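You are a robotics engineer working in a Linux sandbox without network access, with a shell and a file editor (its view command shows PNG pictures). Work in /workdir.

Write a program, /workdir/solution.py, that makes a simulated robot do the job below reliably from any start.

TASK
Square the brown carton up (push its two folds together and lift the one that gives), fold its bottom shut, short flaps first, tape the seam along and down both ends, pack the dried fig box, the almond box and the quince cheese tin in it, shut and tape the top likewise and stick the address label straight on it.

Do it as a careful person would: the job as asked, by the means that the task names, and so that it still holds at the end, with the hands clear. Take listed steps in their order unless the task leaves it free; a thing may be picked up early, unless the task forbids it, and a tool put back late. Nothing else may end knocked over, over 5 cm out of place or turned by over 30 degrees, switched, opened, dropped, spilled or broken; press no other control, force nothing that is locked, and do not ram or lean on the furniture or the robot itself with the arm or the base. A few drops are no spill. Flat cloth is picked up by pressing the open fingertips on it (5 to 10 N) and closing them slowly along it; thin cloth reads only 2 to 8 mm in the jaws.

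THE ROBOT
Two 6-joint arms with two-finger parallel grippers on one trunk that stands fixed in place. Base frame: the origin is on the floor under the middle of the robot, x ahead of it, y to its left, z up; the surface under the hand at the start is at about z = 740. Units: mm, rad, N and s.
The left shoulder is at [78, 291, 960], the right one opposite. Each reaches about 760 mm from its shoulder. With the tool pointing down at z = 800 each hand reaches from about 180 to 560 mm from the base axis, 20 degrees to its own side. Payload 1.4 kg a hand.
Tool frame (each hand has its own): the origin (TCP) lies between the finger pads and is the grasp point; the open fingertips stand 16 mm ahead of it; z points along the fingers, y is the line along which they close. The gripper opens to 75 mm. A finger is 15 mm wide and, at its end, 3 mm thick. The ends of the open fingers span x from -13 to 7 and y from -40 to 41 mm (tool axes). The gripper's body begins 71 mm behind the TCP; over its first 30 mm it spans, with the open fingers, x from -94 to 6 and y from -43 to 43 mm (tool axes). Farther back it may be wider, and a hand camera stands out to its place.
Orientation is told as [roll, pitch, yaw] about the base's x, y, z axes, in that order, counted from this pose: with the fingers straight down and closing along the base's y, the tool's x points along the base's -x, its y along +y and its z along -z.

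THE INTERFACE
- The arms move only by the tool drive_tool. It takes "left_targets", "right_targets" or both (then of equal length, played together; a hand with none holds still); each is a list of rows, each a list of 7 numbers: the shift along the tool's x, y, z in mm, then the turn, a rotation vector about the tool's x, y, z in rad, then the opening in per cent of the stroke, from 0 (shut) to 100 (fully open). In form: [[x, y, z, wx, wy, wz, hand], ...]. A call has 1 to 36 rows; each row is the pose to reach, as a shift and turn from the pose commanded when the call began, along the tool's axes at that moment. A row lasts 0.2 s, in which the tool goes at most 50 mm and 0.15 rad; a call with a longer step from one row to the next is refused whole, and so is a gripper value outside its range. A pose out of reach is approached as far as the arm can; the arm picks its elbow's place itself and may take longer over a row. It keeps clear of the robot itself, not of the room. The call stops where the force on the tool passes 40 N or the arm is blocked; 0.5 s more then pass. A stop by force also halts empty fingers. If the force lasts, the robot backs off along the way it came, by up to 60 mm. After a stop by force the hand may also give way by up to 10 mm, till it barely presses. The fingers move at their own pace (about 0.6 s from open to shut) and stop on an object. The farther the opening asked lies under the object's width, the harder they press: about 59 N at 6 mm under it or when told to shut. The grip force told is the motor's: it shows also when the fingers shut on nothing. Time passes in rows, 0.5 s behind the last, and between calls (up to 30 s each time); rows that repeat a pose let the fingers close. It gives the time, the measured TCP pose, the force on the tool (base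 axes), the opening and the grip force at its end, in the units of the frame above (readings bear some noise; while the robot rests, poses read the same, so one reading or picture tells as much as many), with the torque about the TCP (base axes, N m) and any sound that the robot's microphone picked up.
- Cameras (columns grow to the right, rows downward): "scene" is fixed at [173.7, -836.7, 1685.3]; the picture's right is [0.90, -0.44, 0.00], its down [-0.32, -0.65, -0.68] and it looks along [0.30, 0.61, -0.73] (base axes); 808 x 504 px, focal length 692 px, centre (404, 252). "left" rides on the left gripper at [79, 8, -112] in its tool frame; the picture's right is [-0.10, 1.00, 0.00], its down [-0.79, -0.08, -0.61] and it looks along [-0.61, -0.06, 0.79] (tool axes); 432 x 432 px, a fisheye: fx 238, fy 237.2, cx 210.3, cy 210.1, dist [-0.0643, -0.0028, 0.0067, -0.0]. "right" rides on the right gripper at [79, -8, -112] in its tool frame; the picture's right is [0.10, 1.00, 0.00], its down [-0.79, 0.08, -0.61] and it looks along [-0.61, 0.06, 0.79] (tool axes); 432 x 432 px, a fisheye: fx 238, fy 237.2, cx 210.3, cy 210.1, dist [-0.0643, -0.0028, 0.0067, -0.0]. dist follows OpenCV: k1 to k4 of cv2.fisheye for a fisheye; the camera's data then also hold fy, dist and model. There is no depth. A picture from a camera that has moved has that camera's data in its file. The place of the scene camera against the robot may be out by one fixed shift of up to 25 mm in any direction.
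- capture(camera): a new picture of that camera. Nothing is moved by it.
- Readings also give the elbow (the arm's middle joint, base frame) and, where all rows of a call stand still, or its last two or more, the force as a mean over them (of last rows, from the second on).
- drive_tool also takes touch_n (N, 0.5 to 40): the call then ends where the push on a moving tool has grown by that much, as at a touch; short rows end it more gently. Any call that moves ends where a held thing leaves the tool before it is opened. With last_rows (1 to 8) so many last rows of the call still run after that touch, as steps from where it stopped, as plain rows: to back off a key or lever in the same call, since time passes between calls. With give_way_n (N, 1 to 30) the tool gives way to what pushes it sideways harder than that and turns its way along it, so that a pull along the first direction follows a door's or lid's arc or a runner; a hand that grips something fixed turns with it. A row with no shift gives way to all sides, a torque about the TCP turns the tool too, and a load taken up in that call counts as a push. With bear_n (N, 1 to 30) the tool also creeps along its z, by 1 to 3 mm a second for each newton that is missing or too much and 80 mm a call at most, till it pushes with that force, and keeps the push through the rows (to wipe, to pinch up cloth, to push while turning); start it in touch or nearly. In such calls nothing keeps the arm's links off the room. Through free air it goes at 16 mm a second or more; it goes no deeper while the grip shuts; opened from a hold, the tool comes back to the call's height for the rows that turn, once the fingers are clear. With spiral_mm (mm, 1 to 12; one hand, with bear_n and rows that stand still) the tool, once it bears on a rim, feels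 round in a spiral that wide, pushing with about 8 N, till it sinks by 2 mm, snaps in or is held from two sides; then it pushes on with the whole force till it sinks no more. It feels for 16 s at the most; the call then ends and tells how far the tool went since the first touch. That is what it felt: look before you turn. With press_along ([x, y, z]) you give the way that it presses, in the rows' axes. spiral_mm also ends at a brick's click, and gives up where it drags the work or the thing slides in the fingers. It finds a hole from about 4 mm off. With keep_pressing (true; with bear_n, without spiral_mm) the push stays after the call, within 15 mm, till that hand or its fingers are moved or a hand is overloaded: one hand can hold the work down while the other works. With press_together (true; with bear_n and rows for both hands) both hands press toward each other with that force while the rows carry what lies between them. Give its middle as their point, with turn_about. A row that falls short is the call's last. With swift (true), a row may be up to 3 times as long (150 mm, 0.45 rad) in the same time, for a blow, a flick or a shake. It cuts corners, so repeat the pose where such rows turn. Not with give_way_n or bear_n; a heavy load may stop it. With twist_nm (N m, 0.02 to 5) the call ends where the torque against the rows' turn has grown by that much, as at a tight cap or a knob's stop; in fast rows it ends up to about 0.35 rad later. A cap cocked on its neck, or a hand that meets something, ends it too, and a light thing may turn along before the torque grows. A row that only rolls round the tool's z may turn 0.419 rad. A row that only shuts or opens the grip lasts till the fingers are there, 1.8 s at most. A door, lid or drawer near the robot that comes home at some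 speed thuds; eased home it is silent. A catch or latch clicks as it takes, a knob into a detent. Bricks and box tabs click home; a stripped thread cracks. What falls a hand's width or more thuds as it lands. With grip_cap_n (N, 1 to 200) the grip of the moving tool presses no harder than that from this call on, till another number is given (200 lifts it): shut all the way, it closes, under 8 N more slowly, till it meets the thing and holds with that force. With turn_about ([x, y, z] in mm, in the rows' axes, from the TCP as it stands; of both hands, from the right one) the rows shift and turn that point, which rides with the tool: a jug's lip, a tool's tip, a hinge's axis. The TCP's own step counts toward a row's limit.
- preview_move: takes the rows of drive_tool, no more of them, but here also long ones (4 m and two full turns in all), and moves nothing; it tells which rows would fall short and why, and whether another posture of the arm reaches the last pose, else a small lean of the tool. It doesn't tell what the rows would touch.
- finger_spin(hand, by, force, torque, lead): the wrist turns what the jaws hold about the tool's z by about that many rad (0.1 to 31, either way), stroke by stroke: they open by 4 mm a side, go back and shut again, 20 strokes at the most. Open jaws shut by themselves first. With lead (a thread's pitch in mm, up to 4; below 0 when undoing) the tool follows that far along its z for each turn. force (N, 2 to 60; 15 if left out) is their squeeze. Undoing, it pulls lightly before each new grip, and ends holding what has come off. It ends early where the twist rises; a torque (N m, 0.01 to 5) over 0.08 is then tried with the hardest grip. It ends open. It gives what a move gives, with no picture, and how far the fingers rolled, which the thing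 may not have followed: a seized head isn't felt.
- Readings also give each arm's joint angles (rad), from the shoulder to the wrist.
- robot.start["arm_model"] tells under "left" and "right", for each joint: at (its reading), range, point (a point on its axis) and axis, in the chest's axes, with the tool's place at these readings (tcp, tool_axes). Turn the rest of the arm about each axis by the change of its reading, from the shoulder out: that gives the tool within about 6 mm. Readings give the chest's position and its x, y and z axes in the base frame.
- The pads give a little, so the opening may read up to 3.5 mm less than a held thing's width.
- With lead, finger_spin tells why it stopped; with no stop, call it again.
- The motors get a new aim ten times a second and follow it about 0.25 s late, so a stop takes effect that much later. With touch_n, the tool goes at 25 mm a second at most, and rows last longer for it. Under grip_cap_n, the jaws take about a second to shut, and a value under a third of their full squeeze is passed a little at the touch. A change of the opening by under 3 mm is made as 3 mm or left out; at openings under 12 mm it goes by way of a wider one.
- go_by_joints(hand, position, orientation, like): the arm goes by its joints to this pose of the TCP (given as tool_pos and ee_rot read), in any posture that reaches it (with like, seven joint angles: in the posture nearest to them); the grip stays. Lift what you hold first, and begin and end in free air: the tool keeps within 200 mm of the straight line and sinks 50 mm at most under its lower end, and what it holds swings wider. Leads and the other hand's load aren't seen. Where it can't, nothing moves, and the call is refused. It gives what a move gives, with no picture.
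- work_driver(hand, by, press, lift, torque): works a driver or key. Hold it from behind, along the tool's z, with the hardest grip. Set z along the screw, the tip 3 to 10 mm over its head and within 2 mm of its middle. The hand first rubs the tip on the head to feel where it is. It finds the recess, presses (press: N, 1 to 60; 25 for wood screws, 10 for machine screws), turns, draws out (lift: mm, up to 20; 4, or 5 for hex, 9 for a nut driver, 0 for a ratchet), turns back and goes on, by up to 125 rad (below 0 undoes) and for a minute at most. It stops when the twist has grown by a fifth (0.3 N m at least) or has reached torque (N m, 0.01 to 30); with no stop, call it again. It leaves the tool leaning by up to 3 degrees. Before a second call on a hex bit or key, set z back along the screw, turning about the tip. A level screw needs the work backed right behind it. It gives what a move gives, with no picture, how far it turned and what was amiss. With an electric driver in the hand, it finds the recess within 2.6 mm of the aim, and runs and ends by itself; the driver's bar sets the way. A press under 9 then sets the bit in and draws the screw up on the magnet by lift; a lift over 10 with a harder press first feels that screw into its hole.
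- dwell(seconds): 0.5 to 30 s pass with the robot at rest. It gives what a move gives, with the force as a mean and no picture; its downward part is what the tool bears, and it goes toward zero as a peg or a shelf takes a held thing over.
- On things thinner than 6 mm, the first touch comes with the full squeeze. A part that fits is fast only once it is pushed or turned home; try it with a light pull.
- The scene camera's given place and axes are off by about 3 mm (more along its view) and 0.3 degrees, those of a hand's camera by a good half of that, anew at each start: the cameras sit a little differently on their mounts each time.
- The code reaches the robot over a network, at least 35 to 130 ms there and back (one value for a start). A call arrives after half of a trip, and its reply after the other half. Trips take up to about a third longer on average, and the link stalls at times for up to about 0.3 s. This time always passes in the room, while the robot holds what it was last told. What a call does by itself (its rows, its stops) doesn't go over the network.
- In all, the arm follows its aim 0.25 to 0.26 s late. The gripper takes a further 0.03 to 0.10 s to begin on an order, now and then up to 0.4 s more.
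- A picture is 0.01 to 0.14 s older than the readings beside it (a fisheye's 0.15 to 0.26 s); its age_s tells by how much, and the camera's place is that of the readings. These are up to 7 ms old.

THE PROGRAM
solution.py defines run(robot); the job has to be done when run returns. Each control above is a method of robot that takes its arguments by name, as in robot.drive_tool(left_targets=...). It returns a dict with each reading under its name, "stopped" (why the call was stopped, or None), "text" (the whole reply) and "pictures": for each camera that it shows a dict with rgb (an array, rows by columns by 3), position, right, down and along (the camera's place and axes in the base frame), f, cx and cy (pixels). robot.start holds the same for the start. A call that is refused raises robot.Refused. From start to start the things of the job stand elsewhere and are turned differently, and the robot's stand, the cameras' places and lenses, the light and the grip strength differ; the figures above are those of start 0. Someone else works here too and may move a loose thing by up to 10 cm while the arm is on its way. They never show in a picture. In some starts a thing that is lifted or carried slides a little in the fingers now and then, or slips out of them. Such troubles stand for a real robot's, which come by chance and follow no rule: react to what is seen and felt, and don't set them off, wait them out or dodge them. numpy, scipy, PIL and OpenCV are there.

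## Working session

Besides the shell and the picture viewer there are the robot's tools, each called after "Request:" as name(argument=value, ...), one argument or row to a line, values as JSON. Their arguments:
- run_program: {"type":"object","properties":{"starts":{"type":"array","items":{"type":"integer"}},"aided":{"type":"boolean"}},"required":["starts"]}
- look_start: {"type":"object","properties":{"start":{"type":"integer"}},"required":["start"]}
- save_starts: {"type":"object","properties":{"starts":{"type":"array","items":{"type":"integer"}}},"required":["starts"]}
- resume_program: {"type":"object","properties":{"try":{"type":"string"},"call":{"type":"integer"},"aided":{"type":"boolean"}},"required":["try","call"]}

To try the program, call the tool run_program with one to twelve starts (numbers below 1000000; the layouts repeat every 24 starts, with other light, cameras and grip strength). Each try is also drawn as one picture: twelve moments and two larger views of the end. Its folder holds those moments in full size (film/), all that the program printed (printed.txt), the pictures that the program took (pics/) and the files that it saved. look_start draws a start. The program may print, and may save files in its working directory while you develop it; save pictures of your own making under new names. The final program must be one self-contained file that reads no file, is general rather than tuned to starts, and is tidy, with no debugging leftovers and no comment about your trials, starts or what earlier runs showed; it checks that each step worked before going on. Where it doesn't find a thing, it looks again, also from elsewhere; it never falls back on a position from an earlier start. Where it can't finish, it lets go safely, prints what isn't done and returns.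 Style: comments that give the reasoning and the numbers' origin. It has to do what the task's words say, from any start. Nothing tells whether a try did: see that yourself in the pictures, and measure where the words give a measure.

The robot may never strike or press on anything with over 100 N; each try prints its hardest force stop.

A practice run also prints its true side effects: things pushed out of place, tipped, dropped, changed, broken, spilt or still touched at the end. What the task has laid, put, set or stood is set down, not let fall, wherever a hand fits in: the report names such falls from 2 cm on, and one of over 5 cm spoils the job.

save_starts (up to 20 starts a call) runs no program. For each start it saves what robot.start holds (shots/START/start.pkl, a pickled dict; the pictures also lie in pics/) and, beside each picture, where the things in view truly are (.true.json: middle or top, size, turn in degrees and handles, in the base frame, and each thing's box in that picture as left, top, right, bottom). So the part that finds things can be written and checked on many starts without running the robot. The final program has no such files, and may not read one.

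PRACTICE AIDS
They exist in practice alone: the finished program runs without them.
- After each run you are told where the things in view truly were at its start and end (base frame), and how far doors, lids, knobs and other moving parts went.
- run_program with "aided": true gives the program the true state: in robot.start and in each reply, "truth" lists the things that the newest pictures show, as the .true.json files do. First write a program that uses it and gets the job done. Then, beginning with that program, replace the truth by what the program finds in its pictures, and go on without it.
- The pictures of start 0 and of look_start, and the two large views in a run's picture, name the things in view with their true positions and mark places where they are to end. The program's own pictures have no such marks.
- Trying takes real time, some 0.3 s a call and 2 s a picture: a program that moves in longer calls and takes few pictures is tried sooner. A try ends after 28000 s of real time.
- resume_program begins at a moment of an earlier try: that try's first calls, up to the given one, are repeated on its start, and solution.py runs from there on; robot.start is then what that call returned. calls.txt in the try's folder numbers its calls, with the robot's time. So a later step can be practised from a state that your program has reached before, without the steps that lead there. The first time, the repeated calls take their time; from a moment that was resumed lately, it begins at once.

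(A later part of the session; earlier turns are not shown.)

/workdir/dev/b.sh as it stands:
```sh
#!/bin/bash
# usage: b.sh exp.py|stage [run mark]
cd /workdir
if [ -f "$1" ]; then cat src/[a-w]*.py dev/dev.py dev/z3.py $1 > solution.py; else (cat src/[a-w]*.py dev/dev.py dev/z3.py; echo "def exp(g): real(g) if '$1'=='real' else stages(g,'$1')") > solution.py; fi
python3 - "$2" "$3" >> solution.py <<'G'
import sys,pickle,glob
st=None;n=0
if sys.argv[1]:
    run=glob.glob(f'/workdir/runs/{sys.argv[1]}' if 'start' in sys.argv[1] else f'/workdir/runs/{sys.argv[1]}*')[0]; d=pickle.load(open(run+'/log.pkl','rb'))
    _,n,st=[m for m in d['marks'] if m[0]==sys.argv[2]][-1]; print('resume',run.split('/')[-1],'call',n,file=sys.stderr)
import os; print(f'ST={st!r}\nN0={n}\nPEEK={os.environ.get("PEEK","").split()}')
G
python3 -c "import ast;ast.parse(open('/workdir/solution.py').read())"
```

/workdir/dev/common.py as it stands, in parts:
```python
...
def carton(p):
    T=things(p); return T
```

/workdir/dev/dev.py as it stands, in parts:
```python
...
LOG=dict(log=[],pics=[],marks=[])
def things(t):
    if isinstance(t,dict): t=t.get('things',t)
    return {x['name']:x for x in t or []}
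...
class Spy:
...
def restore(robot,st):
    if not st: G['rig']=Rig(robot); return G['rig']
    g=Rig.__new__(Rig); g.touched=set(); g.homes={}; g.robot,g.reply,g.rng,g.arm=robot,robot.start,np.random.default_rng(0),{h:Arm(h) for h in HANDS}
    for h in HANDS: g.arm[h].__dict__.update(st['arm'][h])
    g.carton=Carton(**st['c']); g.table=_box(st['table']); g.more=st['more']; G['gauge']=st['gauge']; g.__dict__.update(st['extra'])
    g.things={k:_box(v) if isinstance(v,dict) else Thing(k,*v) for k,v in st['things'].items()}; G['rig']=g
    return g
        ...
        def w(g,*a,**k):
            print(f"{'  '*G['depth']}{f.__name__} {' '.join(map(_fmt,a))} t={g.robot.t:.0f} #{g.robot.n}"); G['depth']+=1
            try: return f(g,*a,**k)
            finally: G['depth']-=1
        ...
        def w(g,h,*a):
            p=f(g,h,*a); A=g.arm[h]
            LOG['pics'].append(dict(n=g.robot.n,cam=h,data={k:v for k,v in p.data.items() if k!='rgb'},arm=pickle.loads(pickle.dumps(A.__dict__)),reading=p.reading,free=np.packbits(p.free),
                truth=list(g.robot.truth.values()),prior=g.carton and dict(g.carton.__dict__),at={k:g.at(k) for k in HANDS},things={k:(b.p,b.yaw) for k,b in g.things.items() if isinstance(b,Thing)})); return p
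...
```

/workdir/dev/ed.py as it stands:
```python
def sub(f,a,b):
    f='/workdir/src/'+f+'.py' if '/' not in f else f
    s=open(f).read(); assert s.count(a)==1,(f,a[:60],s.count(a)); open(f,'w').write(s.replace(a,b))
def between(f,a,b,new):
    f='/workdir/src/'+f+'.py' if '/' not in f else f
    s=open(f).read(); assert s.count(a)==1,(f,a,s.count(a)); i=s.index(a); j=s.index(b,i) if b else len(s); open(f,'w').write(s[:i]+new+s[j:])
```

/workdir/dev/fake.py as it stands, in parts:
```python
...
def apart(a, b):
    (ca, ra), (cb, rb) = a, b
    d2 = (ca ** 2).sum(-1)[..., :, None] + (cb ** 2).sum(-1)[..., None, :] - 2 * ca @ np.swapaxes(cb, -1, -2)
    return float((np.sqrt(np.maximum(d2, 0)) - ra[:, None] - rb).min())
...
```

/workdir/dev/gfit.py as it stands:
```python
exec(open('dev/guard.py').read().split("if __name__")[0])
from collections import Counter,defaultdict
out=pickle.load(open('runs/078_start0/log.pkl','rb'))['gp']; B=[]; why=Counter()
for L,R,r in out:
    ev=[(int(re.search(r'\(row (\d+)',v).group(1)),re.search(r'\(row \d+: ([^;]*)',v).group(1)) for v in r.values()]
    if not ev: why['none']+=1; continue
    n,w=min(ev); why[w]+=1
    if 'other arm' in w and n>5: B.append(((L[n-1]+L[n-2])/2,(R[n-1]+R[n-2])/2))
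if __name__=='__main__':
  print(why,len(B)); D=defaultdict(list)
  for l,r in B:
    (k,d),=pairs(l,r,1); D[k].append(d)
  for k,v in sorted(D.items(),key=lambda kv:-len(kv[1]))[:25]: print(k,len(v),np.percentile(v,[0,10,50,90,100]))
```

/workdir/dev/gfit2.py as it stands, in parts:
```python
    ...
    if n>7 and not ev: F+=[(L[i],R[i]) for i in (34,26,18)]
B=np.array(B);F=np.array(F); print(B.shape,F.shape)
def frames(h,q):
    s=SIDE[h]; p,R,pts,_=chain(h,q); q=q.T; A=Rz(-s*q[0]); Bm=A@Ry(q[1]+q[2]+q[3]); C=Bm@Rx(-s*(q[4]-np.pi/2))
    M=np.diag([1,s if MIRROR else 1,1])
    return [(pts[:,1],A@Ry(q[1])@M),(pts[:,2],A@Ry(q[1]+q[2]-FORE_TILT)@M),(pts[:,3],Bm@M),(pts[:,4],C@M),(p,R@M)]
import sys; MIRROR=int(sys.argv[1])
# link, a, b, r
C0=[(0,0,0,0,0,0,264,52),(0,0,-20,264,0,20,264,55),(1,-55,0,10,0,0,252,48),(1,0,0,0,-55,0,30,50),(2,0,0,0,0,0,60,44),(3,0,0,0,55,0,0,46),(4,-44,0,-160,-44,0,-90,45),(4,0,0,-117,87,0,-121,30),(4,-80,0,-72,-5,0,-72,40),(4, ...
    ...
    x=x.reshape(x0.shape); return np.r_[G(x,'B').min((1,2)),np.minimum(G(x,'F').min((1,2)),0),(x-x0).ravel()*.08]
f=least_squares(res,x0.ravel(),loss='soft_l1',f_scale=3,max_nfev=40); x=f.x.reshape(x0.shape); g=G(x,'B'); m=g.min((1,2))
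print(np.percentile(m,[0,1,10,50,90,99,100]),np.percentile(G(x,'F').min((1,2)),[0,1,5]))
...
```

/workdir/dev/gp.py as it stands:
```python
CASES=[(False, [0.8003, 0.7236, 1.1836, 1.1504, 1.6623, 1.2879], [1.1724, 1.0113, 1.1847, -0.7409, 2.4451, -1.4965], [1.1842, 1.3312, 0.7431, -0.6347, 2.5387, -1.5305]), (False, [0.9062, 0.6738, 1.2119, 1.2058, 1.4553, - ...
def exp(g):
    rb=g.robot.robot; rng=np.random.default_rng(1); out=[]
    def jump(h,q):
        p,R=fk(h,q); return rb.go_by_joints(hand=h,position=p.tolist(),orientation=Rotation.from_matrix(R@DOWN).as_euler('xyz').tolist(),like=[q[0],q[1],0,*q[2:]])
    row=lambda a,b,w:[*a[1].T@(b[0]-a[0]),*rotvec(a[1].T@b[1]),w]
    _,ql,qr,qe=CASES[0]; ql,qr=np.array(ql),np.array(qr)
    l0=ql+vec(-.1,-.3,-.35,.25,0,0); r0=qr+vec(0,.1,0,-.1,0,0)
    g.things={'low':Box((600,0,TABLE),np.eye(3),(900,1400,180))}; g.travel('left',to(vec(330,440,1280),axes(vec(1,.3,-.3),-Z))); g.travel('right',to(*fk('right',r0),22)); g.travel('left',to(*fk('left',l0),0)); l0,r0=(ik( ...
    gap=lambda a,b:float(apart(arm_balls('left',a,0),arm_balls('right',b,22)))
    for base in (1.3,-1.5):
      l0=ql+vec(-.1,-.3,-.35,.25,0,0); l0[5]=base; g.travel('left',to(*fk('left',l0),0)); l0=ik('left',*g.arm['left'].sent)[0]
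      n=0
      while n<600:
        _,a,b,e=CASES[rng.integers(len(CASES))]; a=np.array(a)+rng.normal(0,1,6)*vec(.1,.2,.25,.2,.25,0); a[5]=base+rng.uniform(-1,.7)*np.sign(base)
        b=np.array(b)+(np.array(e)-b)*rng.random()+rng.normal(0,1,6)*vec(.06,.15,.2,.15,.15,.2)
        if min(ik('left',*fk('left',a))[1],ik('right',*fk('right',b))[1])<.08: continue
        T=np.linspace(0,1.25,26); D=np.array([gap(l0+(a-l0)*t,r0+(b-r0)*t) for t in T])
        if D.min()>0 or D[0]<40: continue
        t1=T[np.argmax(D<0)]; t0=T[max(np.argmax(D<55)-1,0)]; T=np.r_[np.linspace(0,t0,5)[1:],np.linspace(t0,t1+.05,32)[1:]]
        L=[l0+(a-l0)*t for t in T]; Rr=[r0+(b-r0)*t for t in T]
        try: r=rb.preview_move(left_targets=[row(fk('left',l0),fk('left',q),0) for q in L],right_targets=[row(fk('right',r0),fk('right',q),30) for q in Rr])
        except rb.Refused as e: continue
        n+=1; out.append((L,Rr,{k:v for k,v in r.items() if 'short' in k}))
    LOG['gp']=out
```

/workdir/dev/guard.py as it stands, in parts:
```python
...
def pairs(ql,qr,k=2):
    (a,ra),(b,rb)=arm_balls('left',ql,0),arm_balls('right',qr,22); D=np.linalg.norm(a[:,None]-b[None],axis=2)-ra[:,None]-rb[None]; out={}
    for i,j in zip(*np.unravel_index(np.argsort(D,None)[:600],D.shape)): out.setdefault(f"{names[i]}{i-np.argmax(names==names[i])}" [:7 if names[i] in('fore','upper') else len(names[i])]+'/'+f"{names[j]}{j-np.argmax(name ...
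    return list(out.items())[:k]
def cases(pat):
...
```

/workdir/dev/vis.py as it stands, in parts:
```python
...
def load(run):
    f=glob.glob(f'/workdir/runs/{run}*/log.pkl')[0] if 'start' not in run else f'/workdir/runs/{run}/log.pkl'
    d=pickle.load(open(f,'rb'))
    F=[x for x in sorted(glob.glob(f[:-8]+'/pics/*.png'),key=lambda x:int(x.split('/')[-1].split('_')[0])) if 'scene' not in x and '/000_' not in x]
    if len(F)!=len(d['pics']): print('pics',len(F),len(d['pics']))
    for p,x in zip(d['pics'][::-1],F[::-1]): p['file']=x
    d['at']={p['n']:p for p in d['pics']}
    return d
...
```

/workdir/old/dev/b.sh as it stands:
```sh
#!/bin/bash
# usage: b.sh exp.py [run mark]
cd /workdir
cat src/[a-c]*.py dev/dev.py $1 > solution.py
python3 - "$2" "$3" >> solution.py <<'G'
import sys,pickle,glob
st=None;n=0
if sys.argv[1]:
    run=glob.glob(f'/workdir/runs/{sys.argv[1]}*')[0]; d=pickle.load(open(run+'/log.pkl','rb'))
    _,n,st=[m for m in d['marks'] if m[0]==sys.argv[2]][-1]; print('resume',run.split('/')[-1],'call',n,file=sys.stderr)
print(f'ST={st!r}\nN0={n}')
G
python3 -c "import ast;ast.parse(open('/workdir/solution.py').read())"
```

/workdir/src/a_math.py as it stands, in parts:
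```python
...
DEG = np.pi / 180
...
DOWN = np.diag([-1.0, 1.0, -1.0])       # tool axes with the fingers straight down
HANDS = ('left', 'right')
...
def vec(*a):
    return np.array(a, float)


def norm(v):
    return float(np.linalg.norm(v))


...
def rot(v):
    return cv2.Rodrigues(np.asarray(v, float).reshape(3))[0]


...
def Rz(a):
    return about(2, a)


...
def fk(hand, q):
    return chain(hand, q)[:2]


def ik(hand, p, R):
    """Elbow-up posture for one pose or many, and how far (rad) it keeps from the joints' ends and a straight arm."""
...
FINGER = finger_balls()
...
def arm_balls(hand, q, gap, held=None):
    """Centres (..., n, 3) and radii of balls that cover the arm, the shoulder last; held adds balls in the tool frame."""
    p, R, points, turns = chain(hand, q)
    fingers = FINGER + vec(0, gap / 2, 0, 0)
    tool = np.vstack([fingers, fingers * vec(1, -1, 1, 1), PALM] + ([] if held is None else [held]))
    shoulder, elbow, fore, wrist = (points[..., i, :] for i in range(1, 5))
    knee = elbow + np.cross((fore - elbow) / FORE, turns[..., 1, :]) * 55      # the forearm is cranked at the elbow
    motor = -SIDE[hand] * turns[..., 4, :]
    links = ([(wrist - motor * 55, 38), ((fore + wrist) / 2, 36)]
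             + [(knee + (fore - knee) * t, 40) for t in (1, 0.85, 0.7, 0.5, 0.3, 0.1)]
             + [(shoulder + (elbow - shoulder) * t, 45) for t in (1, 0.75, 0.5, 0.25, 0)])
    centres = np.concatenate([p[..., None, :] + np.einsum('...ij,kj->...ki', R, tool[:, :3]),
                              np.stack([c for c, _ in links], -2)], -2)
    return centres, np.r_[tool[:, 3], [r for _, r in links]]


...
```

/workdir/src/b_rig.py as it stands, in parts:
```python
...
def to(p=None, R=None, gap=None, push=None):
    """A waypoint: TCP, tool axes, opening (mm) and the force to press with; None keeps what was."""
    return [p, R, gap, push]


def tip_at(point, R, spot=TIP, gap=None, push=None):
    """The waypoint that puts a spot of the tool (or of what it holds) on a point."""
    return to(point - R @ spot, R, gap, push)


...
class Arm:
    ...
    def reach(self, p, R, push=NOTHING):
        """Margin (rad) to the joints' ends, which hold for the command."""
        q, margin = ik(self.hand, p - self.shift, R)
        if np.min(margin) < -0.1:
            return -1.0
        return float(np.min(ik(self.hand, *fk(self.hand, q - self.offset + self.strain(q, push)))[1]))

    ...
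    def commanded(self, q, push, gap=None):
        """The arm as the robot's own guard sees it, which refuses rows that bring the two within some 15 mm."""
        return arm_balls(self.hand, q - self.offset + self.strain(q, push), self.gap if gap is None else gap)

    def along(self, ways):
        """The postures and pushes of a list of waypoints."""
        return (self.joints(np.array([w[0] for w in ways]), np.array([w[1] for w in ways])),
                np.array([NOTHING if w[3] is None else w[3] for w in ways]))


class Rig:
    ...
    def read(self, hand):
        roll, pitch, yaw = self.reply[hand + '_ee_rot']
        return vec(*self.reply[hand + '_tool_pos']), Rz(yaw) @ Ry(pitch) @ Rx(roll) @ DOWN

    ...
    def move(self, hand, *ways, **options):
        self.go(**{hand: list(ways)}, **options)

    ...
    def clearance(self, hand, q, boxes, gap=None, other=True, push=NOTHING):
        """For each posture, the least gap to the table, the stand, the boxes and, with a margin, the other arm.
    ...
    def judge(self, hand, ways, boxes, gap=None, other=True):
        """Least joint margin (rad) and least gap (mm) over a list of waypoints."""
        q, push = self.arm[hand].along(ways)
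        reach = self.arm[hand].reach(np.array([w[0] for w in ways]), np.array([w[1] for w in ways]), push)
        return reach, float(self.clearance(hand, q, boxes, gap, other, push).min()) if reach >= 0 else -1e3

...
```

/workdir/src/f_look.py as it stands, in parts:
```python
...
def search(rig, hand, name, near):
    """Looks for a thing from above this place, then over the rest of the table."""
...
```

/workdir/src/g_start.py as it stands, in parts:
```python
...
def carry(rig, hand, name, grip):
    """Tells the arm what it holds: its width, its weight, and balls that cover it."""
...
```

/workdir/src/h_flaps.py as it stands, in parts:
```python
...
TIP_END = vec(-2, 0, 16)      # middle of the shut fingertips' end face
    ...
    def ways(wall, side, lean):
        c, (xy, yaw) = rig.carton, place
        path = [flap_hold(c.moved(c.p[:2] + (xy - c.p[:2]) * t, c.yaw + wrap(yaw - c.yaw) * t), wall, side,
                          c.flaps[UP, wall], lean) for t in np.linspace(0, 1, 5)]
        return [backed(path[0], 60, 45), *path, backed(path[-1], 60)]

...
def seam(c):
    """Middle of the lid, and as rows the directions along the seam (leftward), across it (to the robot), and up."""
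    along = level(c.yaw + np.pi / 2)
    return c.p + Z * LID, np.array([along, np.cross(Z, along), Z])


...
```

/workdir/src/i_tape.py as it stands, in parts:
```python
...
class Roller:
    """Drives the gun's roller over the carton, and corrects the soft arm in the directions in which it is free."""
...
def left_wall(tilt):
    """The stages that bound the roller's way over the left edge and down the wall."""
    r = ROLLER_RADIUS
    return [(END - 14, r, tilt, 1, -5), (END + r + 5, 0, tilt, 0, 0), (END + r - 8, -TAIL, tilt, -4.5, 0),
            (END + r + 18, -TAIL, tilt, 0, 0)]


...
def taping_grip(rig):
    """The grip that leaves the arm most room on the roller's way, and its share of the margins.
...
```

```bash
cd /workdir; export OMP_NUM_THREADS=1; python3 - <<'E'
s=open('dev/gfit2.py').read()
s=s.replace("loss='soft_l1',f_scale=3,max_nfev=40","loss='soft_l1',f_scale=6,max_nfev=40,bounds=((x0-[35]*7+[0,0,0,0,0,0,20]).ravel(),(x0+35).ravel())").replace("*.08","*.2")
open('dev/gfit2.py','w').write(s)
E
python3 dev/gfit2.py 1 & python3 dev/gfit2.py 0 > /tmp/o0; wait; cat /tmp/o0
```

```text
(655, 2, 6) (1584, 2, 6)
[-18.2 -15.4  -3.8   4.1  15.2  27.8  34.6] [-53.3 -28.9 -16.3]
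0 [  1.  19.  -0.  29.  23. 229.  37.] 123
0 [ -8. -55. 246.  -8.  31. 294.  40.] 209
1 [-75. -35.  45.   8.  30. 217.  33.] 344
1 [-16. -26.   2. -81.  21.  54.  35.] 263
2 [32.  7. -9. -1. 32. 39. 29.] 15
3 [-35. -17.  10.  20.  16.   2.  31.] 134
4 [ -47.    6. -158.  -46.   -9. -107.   31.] 1
4 [  35.    8. -143.   73.   23. -130.   15.] 217
4 [ -63.  -16.  -90.  -26.   -2. -107.   25.] 3
4 [-25.  15. -28.  27.   8. -13.   4.] 1
(655, 2, 6) (1584, 2, 6)
[-22.9 -15.1  -3.7   4.4  16.2  28.2  32.7] [-51.3 -31.2 -17.1]
0 [  8.  -1.   0.  15.   2. 229.  37.] 126
0 [ -1. -40. 284.  -6.  -4. 255.  40.] 236
1 [-84.  -8.  45.  35.  19. 236.  33.] 326
1 [-34.   8.  10. -75. -26.  62.  35.] 245
2 [16.  7.  7. -0.  8. 60. 29.] 0
3 [-35.  19. -17.  32.  23.  26.  31.] 145
4 [ -48.   11. -194.  -33.    5. -107.   32.] 6
4 [   2.    8. -133.   75.   19. -121.   15.] 218
4 [-81.  -1. -63. -25. -13. -84.  25.] 5
4 [-37.   7. -31.  25.  31.  -1.   7.] 3
```

```bash
cd /workdir; export OMP_NUM_THREADS=1; cat > /tmp/h.py <<'E'
exec(open('dev/guard.py').read().split("if __name__")[0])
from collections import Counter,defaultdict
out=pickle.load(open('runs/078_start0/log.pkl','rb'))['gp']; D=defaultdict(list)
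gap=lambda a,b:float(apart(arm_balls('left',a,0),arm_balls('right',b,22)))
for L,R,r in out:
    l0,r0=2*L[0]-L[1],2*R[0]-R[1]
    for k,v in r.items():
        n=int(re.search(r'\(row (\d+)',v).group(1))
        if 'other arm' not in v.split(';')[0] or n<7: continue
        h=k[0]+str(len(r))
        D[h,'same'].append(gap(L[n-1],R[n-1])); D[h,'start'].append(gap(L[n-1],r0) if h[0]=='l' else gap(l0,R[n-1])); D[h,'end'].append(gap(L[n-1],R[-1]) if h[0]=='l' else gap(L[-1],R[n-1]))
for k,v in sorted(D.items()): print(k,len(v),np.percentile(v,[0,10,25,50,75,90,100]))
for L,R,r in [o for o in out if o[2]][:6]: print({k:v[:170] for k,v in r.items()})
print(np.percentile([min(gap(a,b) for a,b in zip(L[::3],R[::3])) for L,R,r in out if not r],[0,10,50,90,100]))
E
python3 /tmp/h.py
```

```text
('l1', 'end') 563 [-16.1  -1.4   4.5  15.4  26.3  34.5  55.3]
('l1', 'same') 563 [-15.7   2.8   9.7  18.1  25.9  31.5  50.3]
('l1', 'start') 563 [-57.3  -4.4   8.7  20.   29.4  38.2  73.8]
('l2', 'end') 57 [-13.5  -8.6  -0.6  10.2  21.8  28.   52.1]
('l2', 'same') 57 [-13.4   3.5  17.9  24.7  31.8  37.4  47.4]
('l2', 'start') 57 [-24.7   6.5  18.3  30.9  39.   50.5  63. ]
('r1', 'end') 41 [-10.5  -4.6   0.3   4.2  13.   15.6  21.8]
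('r1', 'same') 41 [-5.4  1.3  4.1 13.9 19.4 24.  28.9]
('r1', 'start') 41 [-42.3   1.   17.7  29.1  43.5  52.   59. ]
('r2', 'end') 48 [-20.5 -14.6  -7.7  -2.5   6.4  20.5  24.9]
('r2', 'same') 48 [-17.1  -6.5   5.9  16.4  25.4  32.9  36.8]
('r2', 'start') 48 [ -1.4  24.3  34.8  50.4  64.7  77.6 162.1]
{'left hand would fall short': 'row 14, 15, 16, 17, 18, 19, 20, 21, 22, 23, 24, 25, 26, 27, 28, 29, 30, 31, 32, 33, 34, 35 (row 14: the arm would meet the other arm; short by 7.0 mm and 0.017 rad; no cl'}
{'left hand would fall short': 'row 21 (row 21: the arm would meet the other arm; short by 3.0 mm and 0.017 rad; another posture of the arm reaches the last pose)'}
{'left hand would fall short': 'row 22, 23, 24 (row 22: the arm would meet the other arm; short by 6.0 mm and 0.017 rad; no clear posture reaches the last pose from here; it does with the tool turned by'}
{'left hand would fall short': 'row 25, 26, 27, 28, 29, 30, 31, 32, 33, 34, 35 (row 25: the arm would meet the other arm; short by 10.0 mm and 0.017 rad; no clear posture reaches the last pose from here'}
{'left hand would fall short': 'row 30 (row 30: the arm would meet the other arm; short by 4.0 mm and 0.017 rad; another posture of the arm reaches the last pose)'}
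{'left hand would fall short': 'row 29, 30, 31 (row 29: the arm would meet the other arm; short by 7.0 mm and 0.017 rad; another posture of the arm reaches the last pose)', 'right hand would fall short': 'row 30 (row 30: the arm would meet the other arm; short by 3.0 mm and 0.017 rad; another posture of the arm reaches the last pose)'}
[-29.7 -15.6  -8.3  -3.1   0.7]
```

```bash
cd /workdir; export OMP_NUM_THREADS=1; python3 - <<'E'
s=open('dev/gfit2.py').read()
a=s.index('F=[]'); b=s.index('B=np.array(B)')
s=s[:a]+'''import sys; HYP=sys.argv[2]; F=[];B=[]
for L,R,r in out:
    l0,r0=2*L[0]-L[1],2*R[0]-R[1]
    for h in HANDS:
        v=r.get(h+' hand would fall short'); Q=L if h=='left' else R
        o={'s':(r0,l0),'e':(R[-1],L[-1]),'m':(r0,L[-1])}[HYP]
        if HYP!='s' and h=='right' and 'left hand would fall short' in r: continue
        pr=lambda q:(q,o[0]) if h=='left' else (o[1],q)
        if not v: F+=[pr(Q[i]) for i in (34,)]; continue
        n=int(re.search(r'\\(row (\\d+)',v).group(1))
        if 'other arm' in v.split(';')[0] and n>5: B.append(pr((Q[n-1]+Q[n-2])/2))
'''+s[b:]
open('dev/gfit2.py','w').write(s)
E
python3 dev/gfit2.py 1 s & python3 dev/gfit2.py 0 s > /tmp/o0; wait; cat /tmp/o0
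```

```text
(709, 2, 6) (1671, 2, 6)
[-61.6 -38.3 -12.8   3.3  20.4  36.3  85.5] [-53.3 -30.3 -11.8]
0 [ 35.  35.  35. -35.  35. 229.  59.] 383
0 [-12.  13. 237.  17.  38. 251.  40.] 52
1 [-21.  -5.  13. -33. -35. 258.  33.] 465
1 [-35. -22. -35. -82.  34.  -5.  35.] 189
2 [-21.  16.   9.  -5.  29.  26.  29.] 13
3 [ 35. -12.  31.  46.  -9.  23.  31.] 11
4 [ -48.  -35. -152.  -67.  -34. -104.   30.] 4
4 [  35.   31. -119.  101.   33. -119.   15.] 280
4 [-115.  -35.  -73.  -40.  -35. -107.   25.] 7
4 [-26.  35. -38. -34.   9.  23.  19.] 14
(709, 2, 6) (1671, 2, 6)
[-59.3 -39.4 -11.1   2.9  20.2  34.6  74.1] [-62.2 -28.5 -11.5]
0 [ 35.  22.  35. -35.  35. 229.  86.] 427
0 [  4. -34. 260. -22.  10. 252.  40.] 53
1 [-39.  18.  -0.   6.  35. 219.  42.] 485
1 [-31.  32. -31. -90. -35.  -1.  35.] 139
2 [ -3. -10.  23.  -4. -16.  32.  29.] 7
3 [ 33. -29.  17.  77.  -2.  33.  31.] 42
4 [ -38.   -7. -125.  -53.  -20.  -96.   30.] 0
4 [  35.   27.  -87.   96.   35. -123.   15.] 251
4 [-102.  -34.  -44.  -40.  -28.  -60.   25.] 4
4 [-52.  35.  -5. -24.  17.  45.  38.] 10
```

```bash
cd /workdir; export OMP_NUM_THREADS=1; cat >> /tmp/h.py <<'E'
print('----'); D=defaultdict(list); H=defaultdict(list)
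grp=np.array([{'finger':'hand','plate':'hand','hmotor':'hand','rod':'cam'}.get(n,n) for n in names]); K=list(dict.fromkeys(grp))
def M(a,b):
    (a,ra),(b,rb)=arm_balls('left',a,0),arm_balls('right',b,22); d=np.linalg.norm(a[:,None]-b[None],axis=2)-ra[:,None]-rb[None]
    return np.array([[d[grp==i][:,grp==j].min() for j in K] for i in K])
free=[];hit=[]
for L,R,r in out:
    n=min([int(re.search(r'\(row (\d+)',v).group(1)) for v in r.values()]+[37])
    if n>8: free+=[M(L[i],R[i]) for i in range(n-3,4,-6)]
    if n<37 and n>5 and any('other arm' in v.split(';')[0] for v in r.values()): hit.append(M(L[n-1],R[n-1]))
free=np.array(free);hit=np.array(hit); print(K); lo=np.percentile(free,.2,axis=0); print(lo.round()); 
e=(hit-lo).min((1,2)); print(np.percentile(e,[0,10,50,90,100]))
E
python3 /tmp/h.py | sed -n '/----/,$p'
```

```text
----
[np.str_('hand'), np.str_('cam'), np.str_('wmotor'), np.str_('wmid'), np.str_('fore'), np.str_('upper')]
[[  5. -19.  67.  49.  -0.  26.]
 [-13. -16.  33.  26. -11.   4.]
 [ 86.  39. 135. 124.  62.  71.]
 [ 53.   6.  88.  80.  18.  47.]
 [ 36.  -2. -11.  27. -19.  34.]
 [ 21.  84. -16.   1. -16.  91.]]
[-39.7   6.1  25.   37.1  72.7]
```

```bash
cd /workdir; export OMP_NUM_THREADS=1; python3 - <<'E'
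s=open('dev/gp.py').read()
a=s.index("      n=0\n"); b=s.index("    LOG['gp']")
s=s[:a]+'''      for k in range(9):
        while 1:
            _,a,b,e=CASES[rng.integers(len(CASES))]; b=np.array(b)+(np.array(e)-b)*rng.random()+rng.normal(0,1,6)*vec(.04,.08,.1,.1,.1,.1)
            if ik('right',*fk('right',b))[1]>.06 and gap(l0,b)>45 and g.clearance('right',b,[],22,False)>15: break
        g.move('right',to(*fk('right',b))); r0=ik('right',*g.arm['right'].sent)[0]; n=0
        while n<70:
            a=np.array(CASES[rng.integers(len(CASES))][1])+rng.normal(0,1,6)*vec(.15,.2,.25,.2,.25,0); a[5]=base+rng.uniform(-1,.5)*np.sign(base)
            T=np.linspace(0,1.25,26); Q=l0+(a-l0)*T[:,None]; D=apart(arm_balls('left',Q,0),arm_balls('right',r0,22))
            if D.min()>0: continue
            t1=T[np.argmax(D<0)]; t0=T[max(np.argmax(D<55)-1,0)]; T=np.r_[np.linspace(0,t0,5)[1:],np.linspace(t0,t1+.05,32)[1:]]
            L=l0+(a-l0)*T[:,None]
            if ik('left',*fk('left',L))[1].min()<.03: continue
            r=rb.preview_move(left_targets=[row(fk('left',l0),fk('left',q),0) for q in L])
            n+=1; out.append((list(L),[r0]*len(L),{k:v for k,v in r.items() if 'short' in k}))
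'''+s[b:]
open('dev/gp.py','w').write(s)
E
dev/b.sh dev/gp.py
```

```text
(no output)
```

Request:
run_program(
  starts=[0],
  aided=true,
)

```text
start 0: the program ran to its end; ended at 126 s after 1285 calls; force stops 0; side effects: none; picture: runs/079_start0/film.png
truly, at the start (base frame, mm): dried fig box middle [366.0, 179.0, 758.0], turned -112.0 degrees; brown carton inside top [440.0, -5.0, 818.0], turned -90.0 degrees; almond box middle [435.0, 340.0, 757.0], turned -50.0 degrees; quince cheese tin middle [385.0, -335.0, 762.0], turned -90.0 degrees; address label middle [595.0, 250.0, 815.0], turned -90.0 degrees; brown carton back bottom flap middle [396.0, -155.0, 751.0], turned to 0.0 degrees (shut 90.0, open 0.0); brown carton right bottom flap middle [400.0, -185.0, 744.0], turned to -0.0 degrees (shut 90.0, open 0.0); brown carton front bottom flap middle [396.0, -5.0, 742.0], turned to 0.0 degrees (shut 90.0, open 0.0); brown carton left bottom flap middle [400.0, 25.0, 748.0], turned to 0.0 degrees (shut 90.0, open 0.0); brown carton back wall middle [490.0, -155.0, 751.0], turned to 178.0 degrees (shut 90.0, open 0.0); brown carton right wall middle [490.0, -185.0, 744.0], turned to 2.0 degrees (shut 90.0, open 0.0); brown carton left wall middle [490.0, 25.0, 748.0], turned to 2.0 degrees (shut 90.0, open 0.0); brown carton back top flap middle [584.0, -155.0, 751.0], turned to 0.0 degrees (shut 90.0, open 0.0); brown carton right top flap middle [580.0, -185.0, 744.0], turned to -0.0 degrees (shut 90.0, open 0.0); brown carton front top flap middle [584.0, -5.0, 742.0], turned to 0.0 degrees (shut 90.0, open 0.0); brown carton left top flap middle [580.0, 25.0, 748.0], turned to 0.0 degrees (shut 90.0, open 0.0)
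truly, at the end (base frame, mm): dried fig box middle [366.0, 179.0, 758.0], turned -112.0 degrees; brown carton inside top [440.0, -5.0, 818.0], turned -90.0 degrees; almond box middle [435.0, 340.0, 757.0], turned -50.0 degrees; quince cheese tin middle [385.0, -335.0, 762.0], turned -90.0 degrees; address label middle [595.0, 250.0, 815.0], turned -90.0 degrees; label feeder middle [621.0, 250.0, 777.0], turned -90.0 degrees; brown carton left wall middle [490.0, 25.0, 748.0], turned to 2.0 degrees (shut 90.0, open 0.0); brown carton left top flap middle [580.0, 25.0, 748.0], turned to 0.0 degrees (shut 90.0, open 0.0); brown carton left bottom flap middle [400.0, 25.0, 748.0], turned to 0.0 degrees (shut 90.0, open 0.0); brown carton front top flap middle [584.0, -5.0, 742.0], turned to 0.0 degrees (shut 90.0, open 0.0); brown carton front bottom flap middle [396.0, -5.0, 742.0], turned to 0.0 degrees (shut 90.0, open 0.0); brown carton back wall middle [490.0, -155.0, 751.0], turned to 178.0 degrees (shut 90.0, open 0.0); brown carton back top flap middle [584.0, -155.0, 751.0], turned to 0.0 degrees (shut 90.0, open 0.0); brown carton back bottom flap middle [396.0, -155.0, 751.0], turned to 0.0 degrees (shut 90.0, open 0.0); brown carton right bottom flap middle [400.0, -185.0, 744.0], turned to -0.0 degrees (shut 90.0, open 0.0); brown carton right wall middle [490.0, -185.0, 744.0], turned to 2.0 degrees (shut 90.0, open 0.0)
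truly, parts that move: brown carton back bottom flap turns from 90 (shut) to 0 (open) degrees: 0 at the start, 0 to 0 on the way, 0 at the end; brown carton right bottom flap turns from 90 (shut) to 0 (open) degrees: -0 at the start, -0 to -0 on the way, -0 at the end; brown carton front bottom flap turns from 90 (shut) to 0 (open) degrees: 0 at the start, 0 to 0 on the way, 0 at the end; brown carton left bottom flap turns from 90 (shut) to 0 (open) degrees: 0 at the start, 0 to 0 on the way, 0 at the end; brown carton back wall turns from 90 (shut) to 0 (open) degrees: 178 at the start, 178 to 178 on the way, 178 at the end; brown carton right wall turns from 90 (shut) to 0 (open) degrees: 2 at the start, 2 to 2 on the way, 2 at the end; brown carton left wall turns from 90 (shut) to 0 (open) degrees: 2 at the start, 2 to 2 on the way, 2 at the end; brown carton back top flap turns from 90 (shut) to 0 (open) degrees: 0 at the start, 0 to 0 on the way, 0 at the end
```

```bash
cd /workdir; export OMP_NUM_THREADS=1; cat runs/079_start0/log.txt | cut -c1-400; sed -i 's/078/079/' dev/gfit.py /tmp/h.py; python3 dev/gfit.py | head -12;  python3 /tmp/h.py | sed -n '/----/,$p'; python3 dev/gfit2.py 1 s
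```

```text
END t=122 calls 25 cpu 18
Counter({'the arm would meet the other arm': 1094, 'none': 164, "the arm would meet the robot's body": 2}) 1094
cam/fore5 253 [-11.   3.  19.  31.  39.]
upper1/wmotor 71 [ 3.  5. 10. 13. 38.]
cam/upper0 70 [-3.  15.9 30.5 37.  40. ]
upper1/fore2 64 [-5.   0.3 14.5 27.1 37. ]
fore3/fore5 58 [-9.  4. 18. 28. 31.]
fore3/fore4 53 [16.  18.2 25.  30.8 39. ]
upper0/fore3 45 [ 1.  10.8 21.  34.6 40. ]
upper1/fore1 40 [-2.  -1.   0.5 11.  23. ]
cam/cam 40 [-15.   -4.5  10.   21.4  28. ]
fore2/fore5 39 [ 2.   9.8 25.  31.2 34. ]
fore3/fore3 36 [-12.   -8.    2.5  18.   30. ]
----
[np.str_('hand'), np.str_('cam'), np.str_('wmotor'), np.str_('wmid'), np.str_('fore'), np.str_('upper')]
[[ -2. -20.  53.  56.  14.  14.]
 [-14. -17.  24.  18.  -3.   0.]
 [ 75.  46. 132. 135.  70.  70.]
 [ 57.   4.  91.  94.  29.  42.]
 [ 51.  10.  42.  68.  -3.  30.]
 [ 52.  89.   9.  27.   3.  82.]]
[-50.5  -6.4  13.5  28.7  42.8]
(1094, 2, 6) (1424, 2, 6)
[-26.1  -9.3  -3.3   0.1   3.5   7.9  15.4] [-24.4 -13.8   0.2]
0 [  4. -19.   1.   2.  -7. 250.  48.] 123
0 [ -6. -20. 250.   0.  34. 274.  49.] 195
1 [-66.  -5.  45.   7.  18. 224.  35.] 345
1 [-35. -34.  31. -60.  29.  61.  47.] 857
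2 [  5.   3.  -4. -35.  -6.  56.  47.] 160
3 [-7.  4.  1. 20. 35. 15. 31.] 25
4 [ -39.    7. -145.  -31.   -1.  -72.   31.] 12
4 [   0.   -0. -130.   80.   10. -122.   15.] 391
4 [-71. -17. -77. -15.  12. -74.  25.] 64
4 [-43.  -6. -30.   7.   1.  -8.   3.] 16
```

```bash
cd /workdir; export OMP_NUM_THREADS=1; python3 - <<'E'
s=open('dev/gfit2.py').read()
a=s.index("# link, a"); 
s=s[:a]+'''C0=[(0,0,0,z,50) for z in(0,66,132,198)]+[(0,0,0,264,60),(1,-50,0,45,58),(1,-42,0,100,42),(1,-28,0,150,42),(1,-14,0,200,42),(1,0,0,252,46),(2,0,0,50,44),(3,45,0,0,42),(4,-44,0,-130,40),(4,-44,0,-80,45),(4,80,0,-121,22),(4,-20,0,-20,22)]
link=[c[0] for c in C0]; x0=np.array([c[1:] for c in C0],float)
FR={k:(frames('left',D[:,0]),frames('right',D[:,1])) for k,D in(('B',B),('F',F))}
def G(x,k):
    a,b=(np.stack([fr[l][0]+fr[l][1]@x[i,:3] for i,l in enumerate(link)],1) for fr in FR[k])
    return np.linalg.norm(a[:,:,None]-b[:,None],axis=-1)-x[:,3][:,None]-x[:,3][None]
W=vec(.3,float(sys.argv[3]),.3,.3)
def res(x):
    x=x.reshape(x0.shape); return np.r_[G(x,'B').min((1,2)),np.minimum(G(x,'F').min((1,2)),0),((x-x0)*W).ravel()]
f=least_squares(res,x0.ravel(),loss='soft_l1',f_scale=6,max_nfev=60,bounds=((x0-[35,35,35,15]).ravel(),(x0+35).ravel())); x=f.x.reshape(x0.shape); g=G(x,'B'); m=g.min((1,2))
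print(np.percentile(m,[0,1,10,50,90,99,100]),np.percentile(G(x,'F').min((1,2)),[0,1,5]))
k=np.argmin(g.reshape(len(g),-1),1); cnt=np.bincount(np.r_[k//len(x),k%len(x)],minlength=len(x))
for l,r,c in zip(link,x,cnt): print(l,r.round(),c)
T=[(ev,l['sent'],r['sent']) for name,ev,l,seq,L in cases('07[134]_start*') if l['push'][2]<-5 for r in ([seq[-1]] if ev else seq)]
FR['T']=frames('left',np.array([t[1] for t in T])),frames('right',np.array([t[2] for t in T])); g=G(x,'T').min((1,2)); h=np.array([bool(t[0]) for t in T]); print('hits',g[h],'non',np.sort(g[~h])[:12])
'''
open('dev/gfit3.py','w').write(s)
E
python3 dev/gfit3.py 1 s 30 > /tmp/o0 & python3 dev/gfit3.py 1 s .3; wait; cat /tmp/o0;  python3 dev/gfit3.py 0 s .3 | sed -n '2p;$p'
```

```text
(1094, 2, 6) (1424, 2, 6)
[-18.5 -11.   -4.5  -0.1   4.7  17.5  46.4] [-12.7  -1.3  11.3]
0 [ 0.  0.  0. 50.] 0
0 [-1.  2. 68. 53.] 1
0 [  4.  -5. 167.  46.] 75
0 [  4.  -5. 224.  50.] 127
0 [ -0.  30. 270.  52.] 215
1 [-53.  13.  61.  62.] 780
1 [-44.   6.  98.  38.] 0
1 [-34.   4. 142.  36.] 193
1 [ -8.  19. 202.  45.] 141
1 [ -3.   9. 242.  49.] 43
2 [-35.  -4.  63.  51.] 121
3 [ 10.  12. -10.  27.] 22
4 [ -34.    8. -135.   33.] 11
4 [-69. -12. -72.  30.] 44
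4 [  89.   12. -120.    8.] 369
4 [ -8.  24. -54.  13.] 46
hits [-1.   4.8  5.1  3.2] non [10.  10.5 10.8 12.  12.1 13.1 13.2 13.5 13.7 13.7 14.5 14.8]
(1094, 2, 6) (1424, 2, 6)
[-31.6 -21.4  -7.1   0.3   7.2  17.8  32.4] [-23.8 -10.7   3.4]
0 [ 0.  0.  0. 50.] 0
0 [-9. -0. 64. 47.] 2
0 [  4.  -0. 160.  40.] 84
0 [ -4.  -0. 204.  42.] 39
0 [-15.   1. 265.  66.] 331
1 [-56.   5.  50.  63.] 696
1 [-64.  -0. 110.  27.] 116
1 [-32.  -0. 143.  36.] 144
1 [-16.   0. 200.  41.] 119
1 [ 15.   0. 238.  36.] 39
2 [-35.  -0.  67.  60.] 126
3 [10. -0. 19. 27.] 16
4 [ -47.   -0. -129.   32.] 1
4 [-55.  -0. -96.  48.] 51
4 [  91.    0. -138.   19.] 398
4 [  5.   0. -12.  12.] 26
hits [-2.7  3.5  4.5  4.8] non [ 6.3  9.6  9.9 11.1 12.4 12.4 12.9 13.6 13.7 13.7 14.2 14.4]
[-13.5  -7.8  -3.9  -0.2   4.7  13.   26.6] [-19.5  -2.3   7.2]
hits [-1.3  3.5  0.9  3.7] non [ 8.6  9.8 10.  10.8 11.2 11.2 11.4 11.5 11.8 11.8 12.1 12.3]
```

```bash
cd /workdir; export OMP_NUM_THREADS=1; python3 - <<'E'
exec(open('dev/ed.py').read())
sub('src/a_math.py',"""             + [(knee + (fore - knee) * t, 40) for t in (1, 0.85, 0.7, 0.5, 0.3, 0.1)]
             + [(shoulder + (elbow - shoulder) * t, 45) for t in (1, 0.75, 0.5, 0.25, 0)])""",
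"""             + [(knee + (fore - knee) * t, 38) for t in (1, 0.85, 0.7, 0.55, 0.4)] + [(knee + (fore - elbow) * 0.21, 56), (elbow, 56)]
             + [(shoulder + (elbow - shoulder) * t, 42) for t in (0.75, 0.5, 0.25, 0)])""")
E
python3 dev/gfit.py | head -14; cat > /tmp/k.py <<'E'
exec(open('dev/guard.py').read().split("if __name__")[0])
T=[(ev,l['sent'],r['sent']) for name,ev,l,seq,L in cases('07[134]_start*') if l['push'][2]<-5 for r in ([seq[-1]] if ev else seq)]
g=np.array([pairs(t[1],t[2],1)[0][1] for t in T]); h=np.array([bool(t[0]) for t in T]); print(g[h],np.sort(g[~h])[:20])
E
python3 /tmp/k.py
```

```text
Counter({'the arm would meet the other arm': 1094, 'none': 164, "the arm would meet the robot's body": 2}) 1094
cam/fore5 197 [-19.    0.    9.   16.4  24. ]
cam/upper0 126 [-14.   2.  17.  24.  29.]
fore3/fore5 115 [-7.  -2.6  3.   7.   9. ]
upper0/fore5 89 [-24.  -13.    6.   20.2  31. ]
upper1/wmotor 68 [ 6.  8. 13. 15. 19.]
upper0/fore2 53 [-12.  -4.   1.   5.  16.]
fore2/fore5 52 [ 1.  3.  7. 10. 15.]
upper0/fore3 50 [-7.   0.8  9.  18.1 23. ]
fore4/fore5 46 [-10.  -2.   4.   8.  11.]
fore5/fore5 40 [ 3.   5.8 12.5 23.1 32. ]
plate/fore5 29 [ 6.   8.6 14.  17.4 24. ]
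wmid/cam 20 [-11.   -3.4   3.   16.5  22. ]
plate/upper0 17 [-8.  11.6 21.  24.  25. ]
[ 8 14 14 14] [17 18 19 19 19 19 20 20 20 20 20 20 21 21 21 21 21 21 22 22]
```

```bash
cd /workdir; export OMP_NUM_THREADS=1; cat > dev/hb.py <<'E'
import sys,glob,pickle,types
exec(''.join(open(f).read() for f in sorted(glob.glob('/workdir/src/[a-w]*.py'))+['/workdir/dev/dev.py']))
np.set_printoptions(precision=0,suppress=True,linewidth=200)
def state(run,mark):
    d=pickle.load(open(run+'/log.pkl','rb')); m=[m for m in d['marks'] if m[0]==mark]
    return m and restore(types.SimpleNamespace(start={}),pickle.loads(m[0][2]))
nf=2*len(FINGER); names=np.array(['finger']*nf+['plate']*12+['hmotor']*4+['rod']*4+['cam']+['wmotor','wmid']+['fore']*5+['knee','elbow']+['upper']*4+['gun']*30)
if __name__=='__main__':
 for run in sorted(glob.glob('runs/074_start[0167]')):
  for mark in ('bfold','tfold'):
    g=state(run,mark); grip=taping_grip(g)[1][0]; carry(g,'right','gun',grip); g.arm['right'].gap=0; g.arm['left'].spot=TIP_END; g.arm['left'].gap=0
    middle,(along,across,_)=seam(g.carton); ro=Roller(g); L,Rr=g.arm['left'],g.arm['right']
    def way(at,ac,back,aside,roll,height=0.,down=0.): return tip_at(middle+along*at+across*ac+Z*height,rot(vec(aside,back,0)*DEG)@Rz(roll*DEG)@DOWN,TIP_END,0,-down*Z)
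    O=np.array([o for o in product((-60,-35,-10,15,40,65),(58,),(-32,-24,-16,-8,0,8,16),(-32,-24,-16,-8,0,10),range(-150,91,30)) if np.hypot(o[2],o[3])<33])
    W=[way(*o,-2,12) for o in O]; ok=np.array([L.reach(w[0],w[1],w[3])>.1 for w in W]); O=O[ok]; W=[w for w,k in zip(W,ok) if k]; q,pu=L.along(W)
    print(run[-6:],mark,g.carton.p[:2],round(g.carton.yaw/DEG))
    for steep in (73,79,85):
        path=ro.ways(*left_wall(steep*DEG),wall=True); r,c=g.judge('right',path,list(g.things.values()),22,False)
        cl=g.clearance('left',q,[],0,path,pu); i=np.argsort(-cl)[:2]; a=L.commanded(q[i[0]],pu[i[0]],0); b=Rr.commanded(*Rr.along(path),0)
        D=(np.linalg.norm(a[0][None,:,None]-b[0][:,None],axis=-1)-a[1][:,None]-b[1]); k=np.unravel_index(D.argmin(),D.shape)
        print(f'   {steep} reach {r:.2f} stand {c:.0f} |',*[f'{cl[j]:.0f} {O[j]}' for j in i],f'{D.min():.0f}',k[0],names[k[1]],names[k[2]])
E
python3 dev/hb.py
```

```text
start0 bfold [450. -90.] 4
   73 reach 0.36 stand 51 | 4 [ 15  58 -24 -16   0] 2 [-10  58 -24 -16  30] 24 0 elbow wmotor
   79 reach 0.36 stand 39 | 15 [ 15  58 -24 -16   0] 13 [ 15  58 -24  -8  30] 35 2 fore knee
   85 reach 0.35 stand 30 | 17 [ -10   58    0  -32 -150] 15 [-35  58 -16 -16  60] 38 2 fore knee
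start0 tfold [ 461. -108.] 4
   73 reach 0.35 stand 18 | 9 [ 15  58 -16 -24   0] 4 [ 15  58 -16 -24 -30] 29 2 plate cam
   79 reach 0.34 stand 11 | 15 [ 15  58 -16 -24   0] 10 [ 15  58 -16 -16   0] 35 2 plate cam
   85 reach 0.33 stand 2 | 19 [ 15  58 -16 -24   0] 14 [ 15  58  -8 -24   0] 42 2 plate cam
start1 bfold [455. -88.] 4
   73 reach 0.35 stand 56 | 9 [ 15  58 -24 -16  30] 7 [ 40  58 -24 -16   0] 30 1 elbow wmotor
   79 reach 0.34 stand 44 | 14 [ 15  58 -24 -16   0] 13 [ 40  58 -24 -16   0] 34 0 elbow wmotor
   85 reach 0.33 stand 35 | 19 [ 15  58 -16 -24   0] 17 [ -10   58    0  -32 -150] 41 1 upper wmotor
start1 tfold [ 462. -101.] 4
   73 reach 0.30 stand 23 | 15 [ 15  58 -16 -24   0] 11 [ 40  58 -16 -16 -30] 35 1 upper wmotor
   79 reach 0.30 stand 17 | 18 [ 15  58 -16 -24   0] 15 [ 15  58 -16 -24 -30] 43 2 fore knee
   85 reach 0.29 stand 7 | 19 [ 15  58 -16 -24   0] 17 [-10  58  -8 -32 -30] 44 0 fore knee
start6 bfold [449. -88.] 3
   73 reach 0.39 stand 61 | 13 [-10  58  -8 -32   0] 8 [ -10   58    8  -32 -150] 33 0 elbow wmotor
   79 reach 0.32 stand 50 | 12 [-10  58  -8 -32   0] 12 [-35  58  -8 -32   0] 32 3 cam elbow
   85 reach 0.22 stand 39 | 14 [  15   58    8  -24 -150] 13 [-10  58  -8 -16  30] 34 0 fore knee
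start6 tfold [ 460. -103.] 3
   73 reach 0.38 stand 33 | 13 [ 15  58  -8 -24   0] 11 [-10  58  -8 -32   0] 35 2 fore knee
   79 reach 0.37 stand 25 | 13 [ 15  58  -8 -24   0] 13 [-10  58  -8 -32   0] 40 2 fore knee
   85 reach 0.32 stand 16 | 14 [ 15  58  -8 -24   0] 13 [-10  58  -8 -32   0] 40 0 fore knee
start7 bfold [447. -88.] 1
   73 reach 0.28 stand 58 | 9 [ 15  58 -24 -16  30] 8 [ 15  58 -24 -16   0] 29 0 fore fore
   79 reach 0.26 stand 48 | 9 [ 15  58 -16 -24   0] 9 [ 15  58 -24  -8  30] 32 2 cam fore
   85 reach 0.15 stand 36 | 18 [-10  58 -16 -16  30] 16 [ 15  58 -16  -8  30] 40 0 fore knee
start7 tfold [ 458. -107.] 4
   73 reach 0.28 stand 17 | 10 [ 15  58 -16 -24   0] 7 [ 40  58 -16 -16   0] 30 1 upper wmotor
   79 reach 0.27 stand 10 | 18 [ 15  58 -16 -24   0] 12 [ 40  58 -16 -16   0] 40 2 fore knee
   85 reach 0.27 stand 1 | 19 [ 15  58 -16 -24   0] 14 [-10  58  -8 -32   0] 41 0 fore knee
```

```bash
cd /workdir; dev/L 074_start6 'hold_beside.*#63' 170 | head -60
```

```text
 hold_beside (([443 172 915] R . [0 1 -5]) ([442 204 902] R . [0 0 0]) ([442 191 847] R . [0 -4 0]) ([441 217 847] R . [0 0 0])) t=1509 #634
 >> #640 t=1522 right hand out of reach, approached as far as the arm can : row 1 (row 1: the arm would meet the other arm; short by 5.0 mm and 0.017 rad)
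 !!RETRY row 1 (row 1: the arm would meet the other arm; short by 5.0 mm and 0.017 rad)
 [#646 l] c=[460 -106 797] yaw 3.2 skew 93 UP n90 l90 f90 r90 m102 s0.82 | err [2 -3 0] [-0.2 0. 0.2] sk0 -0 -4 -0 -1
 [#646 l] NO FIT | true c=[456 -105 797] yaw 3.0 skew 93 UP n90 l94 f90 r91
 >> #648 t=1558 heard : snap
 hold_shut t=1568 #650
 [#653 l] c=[458 -107 796] yaw 2.9 skew 93 UP n90 l90 f90 r90 m131 s0.74 | err [0 -4 -1] [-0.4 -0.1 -0. ] sk0 -0 -4 -0 -1
 lay_tape t=1580 #658
 >> #680 t=1627 heard : snap
 hold_beside (([441 178 934] R . [0 1 -5]) ([439 210 922] R . [0 0 0]) ([440 197 867] R . [0 -4 0]) ([438 223 867] R . [0 0 0])) t=1638 #682
 >> #688 t=1651 right hand out of reach, approached as far as the arm can : row 1 (row 1: the arm would meet the other arm; short by 9.0 mm and 0.052 rad)
 !!RETRY row 1 (row 1: the arm would meet the other arm; short by 9.0 mm and 0.052 rad)
 choose l 0.91 (-15d -15d -135d 1)
 [#695 l] NO FIT | true c=[485 55 797] yaw -22.4 skew 93 UP n90 l93 f90 r91
 [#695 l] NO FIT | true c=[485 55 797] yaw -22.4 skew 93 UP n90 l93 f90 r91
 [#699 l] NO FIT | true c=[485 55 797] yaw -22.5 skew 92 UP n90 l93 f90 r91
 [#699 l] NO FIT | true c=[485 55 797] yaw -22.5 skew 92 UP n90 l93 f90 r91
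 [#703 l] NO FIT | true c=[485 55 797] yaw -22.4 skew 93 UP n90 l93 f90 r91
 [#703 l] NO FIT | true c=[485 55 797] yaw -22.4 skew 93 UP n90 l93 f90 r91
Stopped: the carton was not found again.
put right gun@[418 -588]33 t=1693 #703
Stopped: the right arm finds no free way.
return_gun t=1695 #704
 put right gun@[418 -588]33 t=1695 #704
Stopped: the right arm finds no free way.
put right gun@[418 -588]33 t=1695 #704
Stopped: the right arm finds no free way.
Not done: tape the top; stick the label on; put the tape gun back; clear the hands
END t=1695 calls 704 cpu 171
```

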